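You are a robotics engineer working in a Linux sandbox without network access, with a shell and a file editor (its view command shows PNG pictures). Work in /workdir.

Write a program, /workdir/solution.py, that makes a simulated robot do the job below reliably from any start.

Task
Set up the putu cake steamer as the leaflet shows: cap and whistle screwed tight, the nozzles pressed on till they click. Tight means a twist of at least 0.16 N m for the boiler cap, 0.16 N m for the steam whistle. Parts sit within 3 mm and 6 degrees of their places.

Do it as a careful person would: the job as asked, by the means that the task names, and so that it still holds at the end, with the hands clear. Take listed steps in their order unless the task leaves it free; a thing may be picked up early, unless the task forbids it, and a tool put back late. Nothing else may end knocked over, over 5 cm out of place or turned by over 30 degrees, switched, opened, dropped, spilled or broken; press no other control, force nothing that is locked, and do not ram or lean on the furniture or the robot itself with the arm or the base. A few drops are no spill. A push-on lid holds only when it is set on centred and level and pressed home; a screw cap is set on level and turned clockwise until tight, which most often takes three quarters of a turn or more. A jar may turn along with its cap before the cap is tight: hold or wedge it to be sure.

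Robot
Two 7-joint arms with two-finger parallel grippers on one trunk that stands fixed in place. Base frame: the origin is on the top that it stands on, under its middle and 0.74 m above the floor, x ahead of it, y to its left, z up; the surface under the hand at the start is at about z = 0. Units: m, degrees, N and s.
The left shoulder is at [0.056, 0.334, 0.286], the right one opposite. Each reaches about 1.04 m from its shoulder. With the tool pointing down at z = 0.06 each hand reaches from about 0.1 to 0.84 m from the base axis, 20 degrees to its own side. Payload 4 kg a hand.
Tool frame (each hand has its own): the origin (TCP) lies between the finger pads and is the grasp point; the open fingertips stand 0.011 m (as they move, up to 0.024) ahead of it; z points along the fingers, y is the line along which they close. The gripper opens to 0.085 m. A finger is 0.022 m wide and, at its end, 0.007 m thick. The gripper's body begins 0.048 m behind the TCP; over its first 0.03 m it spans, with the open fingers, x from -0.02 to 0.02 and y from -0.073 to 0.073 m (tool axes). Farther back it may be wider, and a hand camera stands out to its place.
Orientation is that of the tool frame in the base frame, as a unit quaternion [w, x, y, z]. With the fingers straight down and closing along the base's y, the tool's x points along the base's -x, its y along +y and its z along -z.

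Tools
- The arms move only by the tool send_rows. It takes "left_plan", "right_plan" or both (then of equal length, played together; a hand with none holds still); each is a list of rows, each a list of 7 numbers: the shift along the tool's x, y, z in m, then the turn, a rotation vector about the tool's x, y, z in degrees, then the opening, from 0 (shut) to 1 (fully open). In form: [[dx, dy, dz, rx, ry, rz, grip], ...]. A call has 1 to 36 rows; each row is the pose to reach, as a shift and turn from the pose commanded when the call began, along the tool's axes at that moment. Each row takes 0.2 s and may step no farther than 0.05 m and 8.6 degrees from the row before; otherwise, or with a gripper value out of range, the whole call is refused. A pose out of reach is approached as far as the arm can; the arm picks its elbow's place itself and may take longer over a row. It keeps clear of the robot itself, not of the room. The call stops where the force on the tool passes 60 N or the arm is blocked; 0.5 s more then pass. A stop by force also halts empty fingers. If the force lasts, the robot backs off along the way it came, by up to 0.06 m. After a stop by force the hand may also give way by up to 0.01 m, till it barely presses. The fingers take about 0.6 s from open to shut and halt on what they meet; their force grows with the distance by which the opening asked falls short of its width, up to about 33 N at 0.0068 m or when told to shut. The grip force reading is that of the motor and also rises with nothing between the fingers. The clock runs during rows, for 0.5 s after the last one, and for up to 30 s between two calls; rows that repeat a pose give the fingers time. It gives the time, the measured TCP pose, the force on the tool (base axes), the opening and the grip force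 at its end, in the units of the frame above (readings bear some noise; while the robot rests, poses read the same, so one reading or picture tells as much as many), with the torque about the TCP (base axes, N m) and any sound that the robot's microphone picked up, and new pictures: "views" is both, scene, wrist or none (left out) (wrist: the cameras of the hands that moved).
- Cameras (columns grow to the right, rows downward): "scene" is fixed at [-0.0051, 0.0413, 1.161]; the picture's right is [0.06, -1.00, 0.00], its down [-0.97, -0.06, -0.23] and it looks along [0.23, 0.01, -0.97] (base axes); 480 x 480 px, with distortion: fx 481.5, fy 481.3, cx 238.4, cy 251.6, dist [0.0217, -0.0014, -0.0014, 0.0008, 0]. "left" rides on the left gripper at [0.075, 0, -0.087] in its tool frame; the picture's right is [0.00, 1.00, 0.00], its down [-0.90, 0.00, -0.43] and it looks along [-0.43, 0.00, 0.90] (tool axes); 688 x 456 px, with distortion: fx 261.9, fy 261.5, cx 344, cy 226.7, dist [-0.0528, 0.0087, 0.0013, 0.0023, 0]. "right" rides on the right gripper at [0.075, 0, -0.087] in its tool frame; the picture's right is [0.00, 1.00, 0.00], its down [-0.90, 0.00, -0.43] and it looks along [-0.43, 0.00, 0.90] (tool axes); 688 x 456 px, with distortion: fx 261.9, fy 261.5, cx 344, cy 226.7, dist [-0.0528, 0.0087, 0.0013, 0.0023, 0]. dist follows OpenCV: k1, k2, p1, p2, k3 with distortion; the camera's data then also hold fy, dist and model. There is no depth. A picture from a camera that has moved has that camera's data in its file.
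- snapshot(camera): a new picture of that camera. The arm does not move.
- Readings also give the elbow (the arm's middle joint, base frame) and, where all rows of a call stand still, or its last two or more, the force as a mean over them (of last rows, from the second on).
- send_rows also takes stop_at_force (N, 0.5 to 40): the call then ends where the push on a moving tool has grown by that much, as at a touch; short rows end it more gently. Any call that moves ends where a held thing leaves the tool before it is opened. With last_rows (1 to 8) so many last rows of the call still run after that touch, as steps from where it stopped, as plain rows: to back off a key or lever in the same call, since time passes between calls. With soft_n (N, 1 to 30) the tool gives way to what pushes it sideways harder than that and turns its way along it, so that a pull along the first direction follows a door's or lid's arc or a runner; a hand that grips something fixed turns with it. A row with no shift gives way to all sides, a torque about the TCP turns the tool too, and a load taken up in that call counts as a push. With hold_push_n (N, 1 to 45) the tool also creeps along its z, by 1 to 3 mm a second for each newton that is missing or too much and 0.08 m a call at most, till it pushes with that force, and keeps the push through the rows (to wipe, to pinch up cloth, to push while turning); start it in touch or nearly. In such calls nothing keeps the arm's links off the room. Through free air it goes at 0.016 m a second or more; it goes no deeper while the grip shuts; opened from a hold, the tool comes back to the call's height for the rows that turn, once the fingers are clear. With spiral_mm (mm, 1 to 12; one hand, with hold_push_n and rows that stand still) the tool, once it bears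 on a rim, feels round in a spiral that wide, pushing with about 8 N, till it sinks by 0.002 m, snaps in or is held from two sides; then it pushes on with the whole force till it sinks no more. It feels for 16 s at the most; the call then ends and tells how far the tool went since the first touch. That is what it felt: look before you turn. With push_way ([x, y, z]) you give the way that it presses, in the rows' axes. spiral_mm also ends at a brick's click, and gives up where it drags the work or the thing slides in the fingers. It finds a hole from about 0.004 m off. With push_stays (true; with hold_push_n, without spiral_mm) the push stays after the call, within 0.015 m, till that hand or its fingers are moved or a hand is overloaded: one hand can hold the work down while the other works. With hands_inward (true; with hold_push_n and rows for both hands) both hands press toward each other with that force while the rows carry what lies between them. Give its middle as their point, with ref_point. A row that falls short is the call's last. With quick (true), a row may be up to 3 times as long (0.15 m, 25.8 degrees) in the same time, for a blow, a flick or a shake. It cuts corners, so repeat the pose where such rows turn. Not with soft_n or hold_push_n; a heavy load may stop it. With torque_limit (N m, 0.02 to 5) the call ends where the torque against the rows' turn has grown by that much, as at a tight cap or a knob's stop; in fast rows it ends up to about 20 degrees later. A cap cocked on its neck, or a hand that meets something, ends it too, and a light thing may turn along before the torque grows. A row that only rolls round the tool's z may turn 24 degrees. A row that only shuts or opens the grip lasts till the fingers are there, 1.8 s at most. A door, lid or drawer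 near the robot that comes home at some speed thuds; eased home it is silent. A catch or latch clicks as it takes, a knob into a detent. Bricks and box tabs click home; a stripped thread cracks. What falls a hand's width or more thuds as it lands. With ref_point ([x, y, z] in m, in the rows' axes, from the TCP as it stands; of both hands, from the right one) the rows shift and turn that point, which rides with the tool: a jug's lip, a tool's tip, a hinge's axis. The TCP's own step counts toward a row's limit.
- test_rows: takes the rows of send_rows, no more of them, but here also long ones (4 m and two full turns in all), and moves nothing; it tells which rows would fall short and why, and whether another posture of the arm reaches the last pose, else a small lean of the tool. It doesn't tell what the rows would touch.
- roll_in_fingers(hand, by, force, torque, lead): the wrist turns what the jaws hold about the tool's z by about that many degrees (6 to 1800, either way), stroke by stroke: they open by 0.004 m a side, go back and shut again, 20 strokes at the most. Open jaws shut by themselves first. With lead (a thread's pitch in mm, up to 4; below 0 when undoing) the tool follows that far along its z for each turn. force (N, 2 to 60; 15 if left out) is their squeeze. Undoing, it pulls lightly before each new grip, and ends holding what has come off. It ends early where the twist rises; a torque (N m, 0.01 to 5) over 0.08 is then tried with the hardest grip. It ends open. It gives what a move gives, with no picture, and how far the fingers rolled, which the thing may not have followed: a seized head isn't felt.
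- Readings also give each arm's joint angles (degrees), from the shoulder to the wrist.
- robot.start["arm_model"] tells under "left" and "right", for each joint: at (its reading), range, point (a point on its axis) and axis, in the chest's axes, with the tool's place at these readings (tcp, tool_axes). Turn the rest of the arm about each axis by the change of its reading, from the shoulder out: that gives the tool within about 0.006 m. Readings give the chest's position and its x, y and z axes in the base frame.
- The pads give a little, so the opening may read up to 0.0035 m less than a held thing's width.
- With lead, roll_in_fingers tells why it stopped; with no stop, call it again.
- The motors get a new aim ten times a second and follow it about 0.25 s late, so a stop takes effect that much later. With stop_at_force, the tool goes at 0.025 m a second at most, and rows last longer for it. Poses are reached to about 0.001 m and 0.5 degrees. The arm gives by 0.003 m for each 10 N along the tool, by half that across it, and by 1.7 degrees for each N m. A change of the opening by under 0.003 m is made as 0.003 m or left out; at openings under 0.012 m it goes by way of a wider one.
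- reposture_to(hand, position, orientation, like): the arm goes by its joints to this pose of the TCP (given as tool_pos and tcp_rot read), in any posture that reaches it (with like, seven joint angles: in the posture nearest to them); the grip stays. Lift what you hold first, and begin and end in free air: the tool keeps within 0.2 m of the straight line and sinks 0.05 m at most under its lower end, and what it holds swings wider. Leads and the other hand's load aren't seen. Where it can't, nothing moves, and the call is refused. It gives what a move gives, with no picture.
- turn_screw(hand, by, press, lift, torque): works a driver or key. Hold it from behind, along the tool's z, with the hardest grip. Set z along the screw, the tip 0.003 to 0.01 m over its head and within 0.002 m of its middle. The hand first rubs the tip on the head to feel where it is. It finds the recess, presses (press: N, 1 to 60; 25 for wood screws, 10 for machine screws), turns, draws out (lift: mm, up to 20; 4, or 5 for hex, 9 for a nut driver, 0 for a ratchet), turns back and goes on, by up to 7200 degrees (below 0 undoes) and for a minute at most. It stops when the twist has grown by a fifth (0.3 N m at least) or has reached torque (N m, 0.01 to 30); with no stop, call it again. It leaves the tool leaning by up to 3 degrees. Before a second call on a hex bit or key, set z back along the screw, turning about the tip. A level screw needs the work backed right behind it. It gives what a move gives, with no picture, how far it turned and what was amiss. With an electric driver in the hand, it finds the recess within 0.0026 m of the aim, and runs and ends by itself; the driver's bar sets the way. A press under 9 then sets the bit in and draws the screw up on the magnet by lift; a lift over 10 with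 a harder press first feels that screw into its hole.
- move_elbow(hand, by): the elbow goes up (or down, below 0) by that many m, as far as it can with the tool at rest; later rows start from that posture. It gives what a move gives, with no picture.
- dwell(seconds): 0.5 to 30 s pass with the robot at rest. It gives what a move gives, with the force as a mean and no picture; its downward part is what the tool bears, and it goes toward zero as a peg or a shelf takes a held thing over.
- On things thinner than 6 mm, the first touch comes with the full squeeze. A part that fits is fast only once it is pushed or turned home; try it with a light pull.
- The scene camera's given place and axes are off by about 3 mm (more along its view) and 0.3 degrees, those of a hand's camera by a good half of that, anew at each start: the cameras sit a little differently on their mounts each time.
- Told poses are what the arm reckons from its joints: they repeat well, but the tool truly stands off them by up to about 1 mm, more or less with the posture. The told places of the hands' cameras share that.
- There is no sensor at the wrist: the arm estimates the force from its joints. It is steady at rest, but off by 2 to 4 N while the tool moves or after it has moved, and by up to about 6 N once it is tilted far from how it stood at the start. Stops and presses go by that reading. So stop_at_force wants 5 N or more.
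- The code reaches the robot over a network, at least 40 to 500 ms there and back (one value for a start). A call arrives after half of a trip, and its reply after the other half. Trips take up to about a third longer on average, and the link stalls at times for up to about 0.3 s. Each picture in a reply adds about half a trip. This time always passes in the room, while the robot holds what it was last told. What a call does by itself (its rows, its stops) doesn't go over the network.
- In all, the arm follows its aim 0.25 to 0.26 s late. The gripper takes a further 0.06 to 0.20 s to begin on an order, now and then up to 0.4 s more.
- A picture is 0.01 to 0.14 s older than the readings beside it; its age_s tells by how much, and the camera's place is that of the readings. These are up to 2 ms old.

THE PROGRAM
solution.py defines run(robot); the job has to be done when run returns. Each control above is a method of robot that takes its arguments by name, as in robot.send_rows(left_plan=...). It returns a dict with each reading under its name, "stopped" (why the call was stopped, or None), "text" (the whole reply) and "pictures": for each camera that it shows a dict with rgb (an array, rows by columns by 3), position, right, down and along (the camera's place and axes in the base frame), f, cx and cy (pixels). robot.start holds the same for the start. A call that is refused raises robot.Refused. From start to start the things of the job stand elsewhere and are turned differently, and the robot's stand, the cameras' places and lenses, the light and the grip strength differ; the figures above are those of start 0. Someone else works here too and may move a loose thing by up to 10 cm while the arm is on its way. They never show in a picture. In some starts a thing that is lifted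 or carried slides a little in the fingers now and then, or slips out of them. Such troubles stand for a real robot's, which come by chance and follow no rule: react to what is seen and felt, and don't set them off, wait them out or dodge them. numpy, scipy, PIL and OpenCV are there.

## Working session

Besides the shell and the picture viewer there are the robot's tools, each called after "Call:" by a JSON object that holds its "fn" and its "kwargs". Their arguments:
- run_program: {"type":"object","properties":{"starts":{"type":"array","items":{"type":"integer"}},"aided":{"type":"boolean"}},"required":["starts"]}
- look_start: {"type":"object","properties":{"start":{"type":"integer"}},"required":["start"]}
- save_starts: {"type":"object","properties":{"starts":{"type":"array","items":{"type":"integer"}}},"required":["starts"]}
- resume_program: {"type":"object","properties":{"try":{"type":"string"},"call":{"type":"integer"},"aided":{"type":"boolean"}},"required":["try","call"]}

Start 0 reads:
time: 0.0
left_tool_pos: [0.4526, 0.3005, 0.3242]
left_tcp_rot: [0.0, 0.0, 1.0, -0.001]
left_wrist_force: [0.0, 0.0, 0.0]
left_ft_torque: [0.0, 0.0, 0.0]
left_finger_gap: 0.0851
left_finger_force: 0.1
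left_joint angles: [-44.9, 29.3, -77.6, 88.4, 28.6, 85.4, 146.5]
left_elbow: [0.1938, 0.4791, 0.6559]
right_tool_pos: [0.369, -0.0709, 0.3696]
right_tcp_rot: [0.0, -0.001, 1.0, 0.0]
right_wrist_force: [0.0, 0.0, 0.0]
right_ft_torque: [0.0, 0.0, 0.0]
right_finger_gap: 0.0851
right_finger_force: 0.0
right_joint angles: [28.9, 13.0, -14.3, 80.5, 3.2, 86.9, 137.1]
right_elbow: [0.1439, -0.29, 0.6961]
chest position: [0.0, 0.0, 0.2857]
chest axes: [[1.0, 0.0, 0.0], [0.0, 1.0, 0.0], [0.0, 0.0, 1.0]]
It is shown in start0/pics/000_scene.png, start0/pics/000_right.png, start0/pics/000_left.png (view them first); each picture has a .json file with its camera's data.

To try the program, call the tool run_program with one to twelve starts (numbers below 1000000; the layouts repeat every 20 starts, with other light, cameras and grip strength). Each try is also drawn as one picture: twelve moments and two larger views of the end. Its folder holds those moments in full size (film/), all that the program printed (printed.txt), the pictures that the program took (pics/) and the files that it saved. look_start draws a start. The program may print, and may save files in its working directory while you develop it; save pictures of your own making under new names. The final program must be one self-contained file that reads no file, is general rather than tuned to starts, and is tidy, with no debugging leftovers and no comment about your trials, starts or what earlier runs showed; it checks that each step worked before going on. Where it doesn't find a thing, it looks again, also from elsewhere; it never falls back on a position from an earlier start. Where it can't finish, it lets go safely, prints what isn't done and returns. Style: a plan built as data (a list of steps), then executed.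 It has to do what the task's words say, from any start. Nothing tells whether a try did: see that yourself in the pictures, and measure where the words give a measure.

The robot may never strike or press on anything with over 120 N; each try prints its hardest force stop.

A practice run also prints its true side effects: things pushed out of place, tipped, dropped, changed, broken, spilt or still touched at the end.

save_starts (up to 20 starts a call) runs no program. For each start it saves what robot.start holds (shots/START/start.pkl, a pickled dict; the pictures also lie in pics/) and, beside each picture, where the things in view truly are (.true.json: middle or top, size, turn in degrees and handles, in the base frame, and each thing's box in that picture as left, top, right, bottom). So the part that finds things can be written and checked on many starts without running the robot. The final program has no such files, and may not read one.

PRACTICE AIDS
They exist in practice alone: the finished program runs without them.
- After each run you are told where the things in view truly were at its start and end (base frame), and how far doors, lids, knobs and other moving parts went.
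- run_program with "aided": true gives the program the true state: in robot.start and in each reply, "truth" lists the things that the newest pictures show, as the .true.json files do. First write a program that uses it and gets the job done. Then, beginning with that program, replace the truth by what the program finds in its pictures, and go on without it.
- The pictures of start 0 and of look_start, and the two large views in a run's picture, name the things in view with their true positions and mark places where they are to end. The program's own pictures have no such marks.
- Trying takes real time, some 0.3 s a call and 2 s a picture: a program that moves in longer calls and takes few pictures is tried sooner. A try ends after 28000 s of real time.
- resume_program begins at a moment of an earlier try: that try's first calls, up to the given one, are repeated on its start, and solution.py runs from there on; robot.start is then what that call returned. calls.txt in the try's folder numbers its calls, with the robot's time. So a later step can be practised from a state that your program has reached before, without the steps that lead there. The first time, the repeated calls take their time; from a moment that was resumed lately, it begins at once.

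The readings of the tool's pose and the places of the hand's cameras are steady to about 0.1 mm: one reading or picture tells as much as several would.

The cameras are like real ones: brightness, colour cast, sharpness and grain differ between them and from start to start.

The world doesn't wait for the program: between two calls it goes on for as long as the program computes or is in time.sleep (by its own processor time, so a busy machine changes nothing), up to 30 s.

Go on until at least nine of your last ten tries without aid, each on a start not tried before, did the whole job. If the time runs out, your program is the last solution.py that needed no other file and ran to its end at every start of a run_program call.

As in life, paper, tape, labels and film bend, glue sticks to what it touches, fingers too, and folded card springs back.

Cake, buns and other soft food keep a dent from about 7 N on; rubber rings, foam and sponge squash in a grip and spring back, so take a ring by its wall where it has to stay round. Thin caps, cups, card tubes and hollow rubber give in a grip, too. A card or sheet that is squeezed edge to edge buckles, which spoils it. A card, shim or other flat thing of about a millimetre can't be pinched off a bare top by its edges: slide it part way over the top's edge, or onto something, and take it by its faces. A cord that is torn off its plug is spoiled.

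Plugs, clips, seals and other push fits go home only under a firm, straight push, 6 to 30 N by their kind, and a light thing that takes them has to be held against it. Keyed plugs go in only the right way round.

```bash
cd /workdir; ls -laR . | head -50; cat start0/pics/*.json; nproc; free -g; python3 -c "import cv2, scipy, numpy, sys; print(cv2.__version__, scipy.__version__, numpy.__version__, sys.version)"; pip list 2>/dev/null
```

```text
.:
total 16
drwxr-xr-x  4 agent agent 4096 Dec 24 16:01 .
drwxr-xr-x 22 root  root  4096 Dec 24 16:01 ..
drwxr-xr-x  2 agent agent 4096 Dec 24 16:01 pics
drwxr-xr-x  3 agent agent 4096 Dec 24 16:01 start0

./pics:
total 8
drwxr-xr-x 2 agent agent 4096 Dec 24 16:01 .
drwxr-xr-x 4 agent agent 4096 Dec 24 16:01 ..

./start0:
total 12
drwxr-xr-x 3 agent agent 4096 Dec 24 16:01 .
drwxr-xr-x 4 agent agent 4096 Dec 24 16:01 ..
drwxr-xr-x 2 agent agent 4096 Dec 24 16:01 pics

./start0/pics:
total 1168
drwxr-xr-x 2 agent agent   4096 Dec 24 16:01 .
drwxr-xr-x 3 agent agent   4096 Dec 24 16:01 ..
-rw-r--r-- 1 agent agent    274 Jan  1  1970 000_left.json
-rw-r--r-- 1 agent agent 403446 Jan  1  1970 000_left.png
-rw-r--r-- 1 agent agent    276 Jan  1  1970 000_right.json
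-rw-r--r-- 1 agent agent 432015 Jan  1  1970 000_right.png
-rw-r--r-- 1 agent agent    275 Jan  1  1970 000_scene.json
-rw-r--r-- 1 agent agent 335379 Jan  1  1970 000_scene.png
{"position": [0.3775, 0.3002, 0.4109], "right": [0.0006, 1.0, -0.0022], "down": [0.9026, 0.0004, 0.4305], "along": [0.4305, -0.0022, -0.9026], "f": 261.9, "cx": 344.0, "cy": 226.7, "fy": 261.5, "dist": [-0.0528, 0.0087, 0.0013, 0.0023, 0], "model": "radial", "age_s": 0.037}{"position": [0.2948, -0.0712, 0.4572], "right": [-0.0017, 1.0, -0.0022], "down": [0.9027, 0.0024, 0.4303], "along": [0.4303, -0.0012, -0.9027], "f": 261.9, "cx": 344.0, "cy": 226.7, "fy": 261.5, "dist": [-0.0528, 0.0087, 0.0013, 0.0023, 0], "model": "radial", "age_s": 0.038}{"position": [-0.0051, 0.0413, 1.161], "right": [0.0606, -0.9982, 0.0], "down": [-0.9711, -0.059, -0.2313], "along": [0.2309, 0.014, -0.9729], "f": 481.5, "cx": 238.4, "cy": 251.6, "fy": 481.3, "dist": [0.0217, -0.0014, -0.0014, 0.0008, 0], "model": "radial", "age_s": 0.042}2
               total        used        free      shared  buff/cache   available
Mem:               3           0           3           0           0           3
Swap:              0           0           0
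4.12.0 1.16.1 2.3.5 3.13.15 (main, Aug  5 2026, 12:25:43) [GCC 15.3.0]
```

View /workdir/start0/pics/000_scene.png

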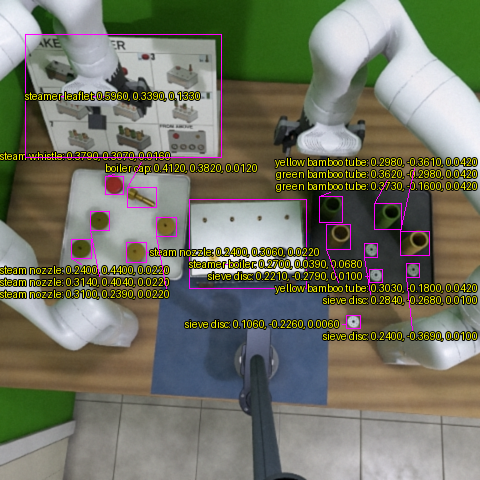

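View /workdir/start0/pics/000_right.png

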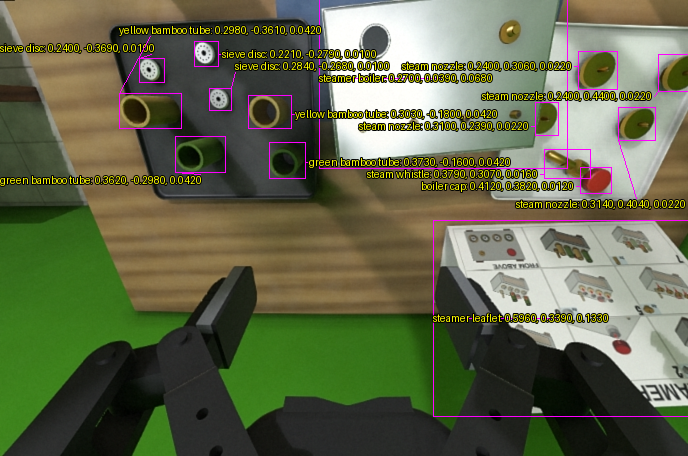

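View /workdir/start0/pics/000_left.png

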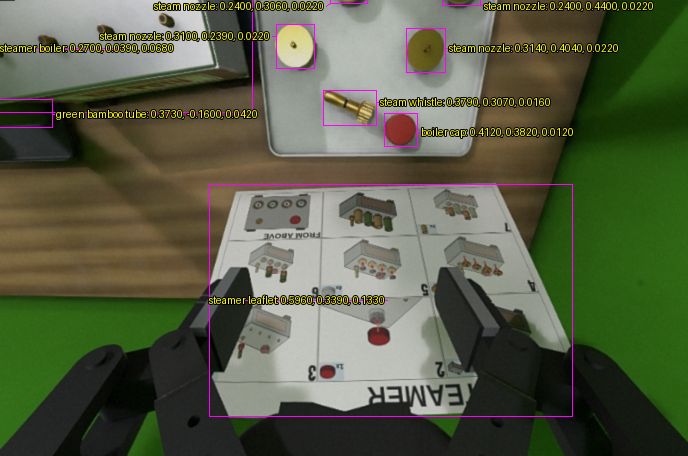

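Call:
{"fn": "save_starts", "kwargs": {"starts": [0,1,2,3,4,5,6,7,8,9,10,11,12,13,14,15,16,17,18,19]}}

```text
shots/0: start.pkl, pics/000_scene.true.json, pics/000_right.true.json, pics/000_left.true.json
shots/1: start.pkl, pics/000_scene.true.json, pics/000_right.true.json, pics/000_left.true.json
shots/2: start.pkl, pics/000_scene.true.json, pics/000_right.true.json, pics/000_left.true.json
shots/3: start.pkl, pics/000_scene.true.json, pics/000_right.true.json, pics/000_left.true.json
shots/4: start.pkl, pics/000_scene.true.json, pics/000_right.true.json, pics/000_left.true.json
shots/5: start.pkl, pics/000_scene.true.json, pics/000_right.true.json, pics/000_left.true.json
shots/6: start.pkl, pics/000_scene.true.json, pics/000_right.true.json, pics/000_left.true.json
shots/7: start.pkl, pics/000_scene.true.json, pics/000_right.true.json, pics/000_left.true.json
shots/8: start.pkl, pics/000_scene.true.json, pics/000_right.true.json, pics/000_left.true.json
shots/9: start.pkl, pics/000_scene.true.json, pics/000_right.true.json, pics/000_left.true.json
shots/10: start.pkl, pics/000_scene.true.json, pics/000_right.true.json, pics/000_left.true.json
shots/11: start.pkl, pics/000_scene.true.json, pics/000_right.true.json, pics/000_left.true.json
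shots/12: start.pkl, pics/000_scene.true.json, pics/000_right.true.json, pics/000_left.true.json
shots/13: start.pkl, pics/000_scene.true.json, pics/000_right.true.json, pics/000_left.true.json
shots/14: start.pkl, pics/000_scene.true.json, pics/000_right.true.json, pics/000_left.true.json
shots/15: start.pkl, pics/000_scene.true.json, pics/000_right.true.json, pics/000_left.true.json
shots/16: start.pkl, pics/000_scene.true.json, pics/000_right.true.json, pics/000_left.true.json
shots/17: start.pkl, pics/000_scene.true.json, pics/000_right.true.json, pics/000_left.true.json
shots/18: start.pkl, pics/000_scene.true.json, pics/000_right.true.json, pics/000_left.true.json
shots/19: start.pkl, pics/000_scene.true.json, pics/000_right.true.json, pics/000_left.true.json
```

```bash
cd /workdir; ls shots/0 shots/0/pics; cat shots/0/pics/000_scene.true.json; echo; python3 -c "
import pickle
s=pickle.load(open('shots/0/start.pkl','rb'))
for k,v in s.items():
    if k=='pictures':
        for c,p in v.items(): print(c,{a:(b if a!='rgb' else b.shape) for a,b in p.items()})
    else: print(k,v)
"
python3 -c "
from PIL import Image
for part in range(2):
    W=Image.new('RGB',(480*4,480*3))
    for i in range(12):
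        k=part*12+i
        if k>=20: break
        W.paste(Image.open(f'shots/{k}/pics/000_scene.png'),((i%4)*480,(i//4)*480))
    W.save(f'/tmp/m{part}.png')
"
```

```text
shots/0:
pics
start.pkl

shots/0/pics:
000_left.json
000_left.png
000_left.true.json
000_right.json
000_right.png
000_right.true.json
000_scene.json
000_scene.png
000_scene.true.json
{"time_s": 0.0, "things": [{"name": "steamer boiler", "centre": [0.27, 0.039, 0.068], "size": [0.256, 0.19, 0.135], "yaw": 96.0, "tilt": 0, "foot_top_z": [0.0, 0.135], "box": [189, 199, 306, 288]}, {"name": "sieve disc", "centre": [0.106, -0.226, 0.006], "size": [0.03, 0.03, 0.011], "yaw": 60.0, "tilt": 0, "foot_top_z": [0.0, 0.011], "box": [346, 315, 360, 328]}, {"name": "green bamboo tube", "centre": [0.373, -0.16, 0.042], "size": [0.042, 0.042, 0.075], "yaw": -9.0, "tilt": 0, "foot_top_z": [0.004, 0.079], "box": [319, 196, 342, 222]}, {"name": "sieve disc", "centre": [0.221, -0.279, 0.01], "size": [0.03, 0.03, 0.011], "yaw": -135.0, "tilt": 0, "foot_top_z": [0.004, 0.015], "box": [369, 269, 382, 282]}, {"name": "yellow bamboo tube", "centre": [0.303, -0.18, 0.042], "size": [0.042, 0.042, 0.075], "yaw": 23.0, "tilt": 0, "foot_top_z": [0.004, 0.079], "box": [326, 224, 350, 249]}, {"name": "sieve disc", "centre": [0.284, -0.268, 0.01], "size": [0.03, 0.03, 0.011], "yaw": -177.0, "tilt": 0, "foot_top_z": [0.004, 0.015], "box": [364, 243, 377, 257]}, {"name": "green bamboo tube", "centre": [0.362, -0.298, 0.042], "size": [0.042, 0.042, 0.075], "yaw": 113.0, "tilt": 0, "foot_top_z": [0.004, 0.079], "box": [374, 203, 401, 229]}, {"name": "sieve disc", "centre": [0.24, -0.369, 0.01], "size": [0.03, 0.03, 0.011], "yaw": -180.0, "tilt": 0, "foot_top_z": [0.004, 0.015], "box": [406, 263, 419, 277]}, {"name": "yellow bamboo tube",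 "centre": [0.298, -0.361, 0.042], "size": [0.042, 0.042, 0.075], "yaw": -174.0, "tilt": 0, "foot_top_z": [0.004, 0.079], "box": [400, 231, 429, 255]}, {"name": "boiler cap", "centre": [0.412, 0.382, 0.012], "size": [0.043, 0.043, 0.016], "yaw": 109.0, "tilt": 0, "foot_top_z": [0.004, 0.021], "box": [105, 176, 123, 194]}, {"name": "steam whistle", "centre": [0.379, 0.307, 0.016], "size": [0.028, 0.028, 0.07], "yaw": -112.0, "tilt": 97, "foot_top_z": [-0.002, 0.034], "box": [127, 187, 156, 207]}, {"name": "steam nozzle", "centre": [0.24, 0.44, 0.022], "size": [0.047, 0.047, 0.036], "yaw": 180.0, "tilt": 0, "foot_top_z": [0.004, 0.04], "box": [71, 239, 91, 258]}, {"name": "steam nozzle", "centre": [0.314, 0.404, 0.022], "size": [0.047, 0.047, 0.036], "yaw": 81.0, "tilt": 0, "foot_top_z": [0.004, 0.04], "box": [90, 211, 109, 230]}, {"name": "steam nozzle", "centre": [0.24, 0.306, 0.022], "size": [0.047, 0.047, 0.036], "yaw": -180.0, "tilt": 0, "foot_top_z": [0.004, 0.04], "box": [126, 242, 146, 262]}, {"name": "steam nozzle", "centre": [0.31, 0.239, 0.022], "size": [0.047, 0.047, 0.036], "yaw": -180.0, "tilt": 0, "foot_top_z": [0.004, 0.04], "box": [156, 217, 176, 236]}, {"name": "steamer leaflet", "centre": [0.596, 0.339, 0.133], "size": [0.42, 0.193, 0.265], "yaw": -88.0, "tilt": 0, "foot_top_z": [0.0, 0.265], "box": [25, 34, 221, 157]}]}
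stopped None
text time: 0.0
left_tool_pos: [0.4526, 0.3005, 0.3242]
left_tcp_rot: [0.0, 0.0, 1.0, -0.001]
left_wrist_force: [0.0, 0.0, 0.0]
left_ft_torque: [0.0, 0.0, 0.0]
left_finger_gap: 0.0851
left_finger_force: 0.1
left_joint angles: [-44.9, 29.3, -77.6, 88.4, 28.6, 85.4, 146.5]
left_elbow: [0.1938, 0.4791, 0.6559]
right_tool_pos: [0.369, -0.0709, 0.3696]
right_tcp_rot: [0.0, -0.001, 1.0, 0.0]
right_wrist_force: [0.0, 0.0, 0.0]
right_ft_torque: [0.0, 0.0, 0.0]
right_finger_gap: 0.0851
right_finger_force: 0.0
right_joint angles: [28.9, 13.0, -14.3, 80.5, 3.2, 86.9, 137.1]
right_elbow: [0.1439, -0.29, 0.6961]
chest position: [0.0, 0.0, 0.2857]
chest axes: [[1.0, 0.0, 0.0], [0.0, 1.0, 0.0], [0.0, 0.0, 1.0]]
time 0.0
left_tool_pos [0.4526, 0.3005, 0.3242]
left_tcp_rot [0.0, 0.0, 1.0, -0.001]
left_wrist_force [0.0, 0.0, 0.0]
left_ft_torque [0.0, 0.0, 0.0]
left_finger_gap 0.0851
left_finger_force 0.1
left_joint angles [-44.9, 29.3, -77.6, 88.4, 28.6, 85.4, 146.5]
left_elbow [0.1938, 0.4791, 0.6559]
right_tool_pos [0.369, -0.0709, 0.3696]
right_tcp_rot [0.0, -0.001, 1.0, 0.0]
right_wrist_force [0.0, 0.0, 0.0]
right_ft_torque [0.0, 0.0, 0.0]
right_finger_gap 0.0851
right_finger_force 0.0
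right_joint angles [28.9, 13.0, -14.3, 80.5, 3.2, 86.9, 137.1]
right_elbow [0.1439, -0.29, 0.6961]
chest position [0.0, 0.0, 0.2857]
chest axes [[1.0, 0.0, 0.0], [0.0, 1.0, 0.0], [0.0, 0.0, 1.0]]
scene {'position': array([-0.0051,  0.0413,  1.161 ]), 'right': array([ 0.0606, -0.9982,  0.    ]), 'down': array([-0.9711, -0.059 , -0.2313]), 'along': array([ 0.2309,  0.014 , -0.9729]), 'f': 481.5, 'cx': 238.4, 'cy': 251.6, 'fy': 481.3, 'dist': array([ 0.0217, -0.0014, -0.0014,  0.0008,  0.    ]), 'model': 'radial', 'age_s': 0.042, 'rgb': (480, 480, 3)}
right {'position': array([ 0.2948, -0.0712,  0.4572]), 'right': array([-0.0017,  1.    , -0.0022]), 'down': array([0.9027, 0.0024, 0.4303]), 'along': array([ 0.4303, -0.0012, -0.9027]), 'f': 261.9, 'cx': 344.0, 'cy': 226.7, 'fy': 261.5, 'dist': array([-0.0528,  0.0087,  0.0013,  0.0023,  0.    ]), 'model': 'radial', 'age_s': 0.038, 'rgb': (456, 688, 3)}
left {'position': array([0.3775, 0.3002, 0.4109]), 'right': array([ 6.0e-04,  1.0e+00, -2.2e-03]), 'down': array([9.026e-01, 4.000e-04, 4.305e-01]), 'along': array([ 0.4305, -0.0022, -0.9026]), 'f': 261.9, 'cx': 344.0, 'cy': 226.7, 'fy': 261.5, 'dist': array([-0.0528,  0.0087,  0.0013,  0.0023,  0.    ]), 'model': 'radial', 'age_s': 0.037, 'rgb': (456, 688, 3)}
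arm_model {'left': {'at': [-44.91, 29.27, -77.62, 88.41, 28.56, 85.38, 146.51], 'range': [[-175.0, 175.0], [-126.0, 126.0], [-175.0, 175.0], [2.0, 145.0], [-175.0, 175.0], [-117.0, 117.0], [-175.0, 175.0]], 'point': [[0.06, 0.33, -0.1283], [0.0562, 0.3338, 0.0], [0.1245, 0.4109, 0.1836], [0.1945, 0.4787, 0.3701], [0.3649, 0.3593, 0.3564], [0.4528, 0.3009, 0.3479], [0.4527, 0.3006, 0.1804]], 'axis': [[0.0, 0.0, -1.0], [-0.706, 0.7082, 0.0], [0.3462, 0.3451, 0.8724], [0.4521, 0.7534, -0.4775], [0.8313, -0.5499, -0.0805], [0.5517, 0.8341, -0.0011], [-0.0006, -0.0009, -1.0]], 'slides': [False, False, False, False, False, False, False], 'tcp': [0.4526, 0.3005, 0.0384], 'tool_axes': [[-1.0, -0.0001, 0.0006], [-0.0001, 1.0, -0.0009], [-0.0006, -0.0009, -1.0]]}, 'right': {'at': [28.87, 13.01, -14.35, 80.52, 3.21, 86.91, 137.1], 'range': [[-175.0, 175.0], [-126.0, 126.0], [-175.0, 175.0], [2.0, 145.0], [-175.0, 175.0], [-117.0, 117.0], [-175.0, 175.0]], 'point': [[0.06, -0.33, -0.1283], [0.0626, -0.3347, 0.0], [0.1072, -0.3174, 0.205], [0.1443, -0.2899, 0.4103], [0.2921, -0.1432, 0.3993], [0.3693, -0.0709, 0.3935], [0.3691, -0.0708, 0.226]], 'axis': [[0.0, 0.0, 1.0], [-0.4829, 0.8757, 0.0], [-0.1972, -0.1087, -0.9743], [-0.6792, 0.7318, 0.0558], [-0.7298, -0.6815, 0.0547], [-0.6825, 0.7309, -0.0002], [0.0004, 0.0007, 1.0]], 'slides': [False, False, False, False, False, False, False], 'tcp': [0.369, -0.0709, 0.084], 'tool_axes': [[-1.0, -0.0025, 0.0004], [-0.0025, 1.0, -0.0007], [-0.0004, -0.0007, -1.0]]}}
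```

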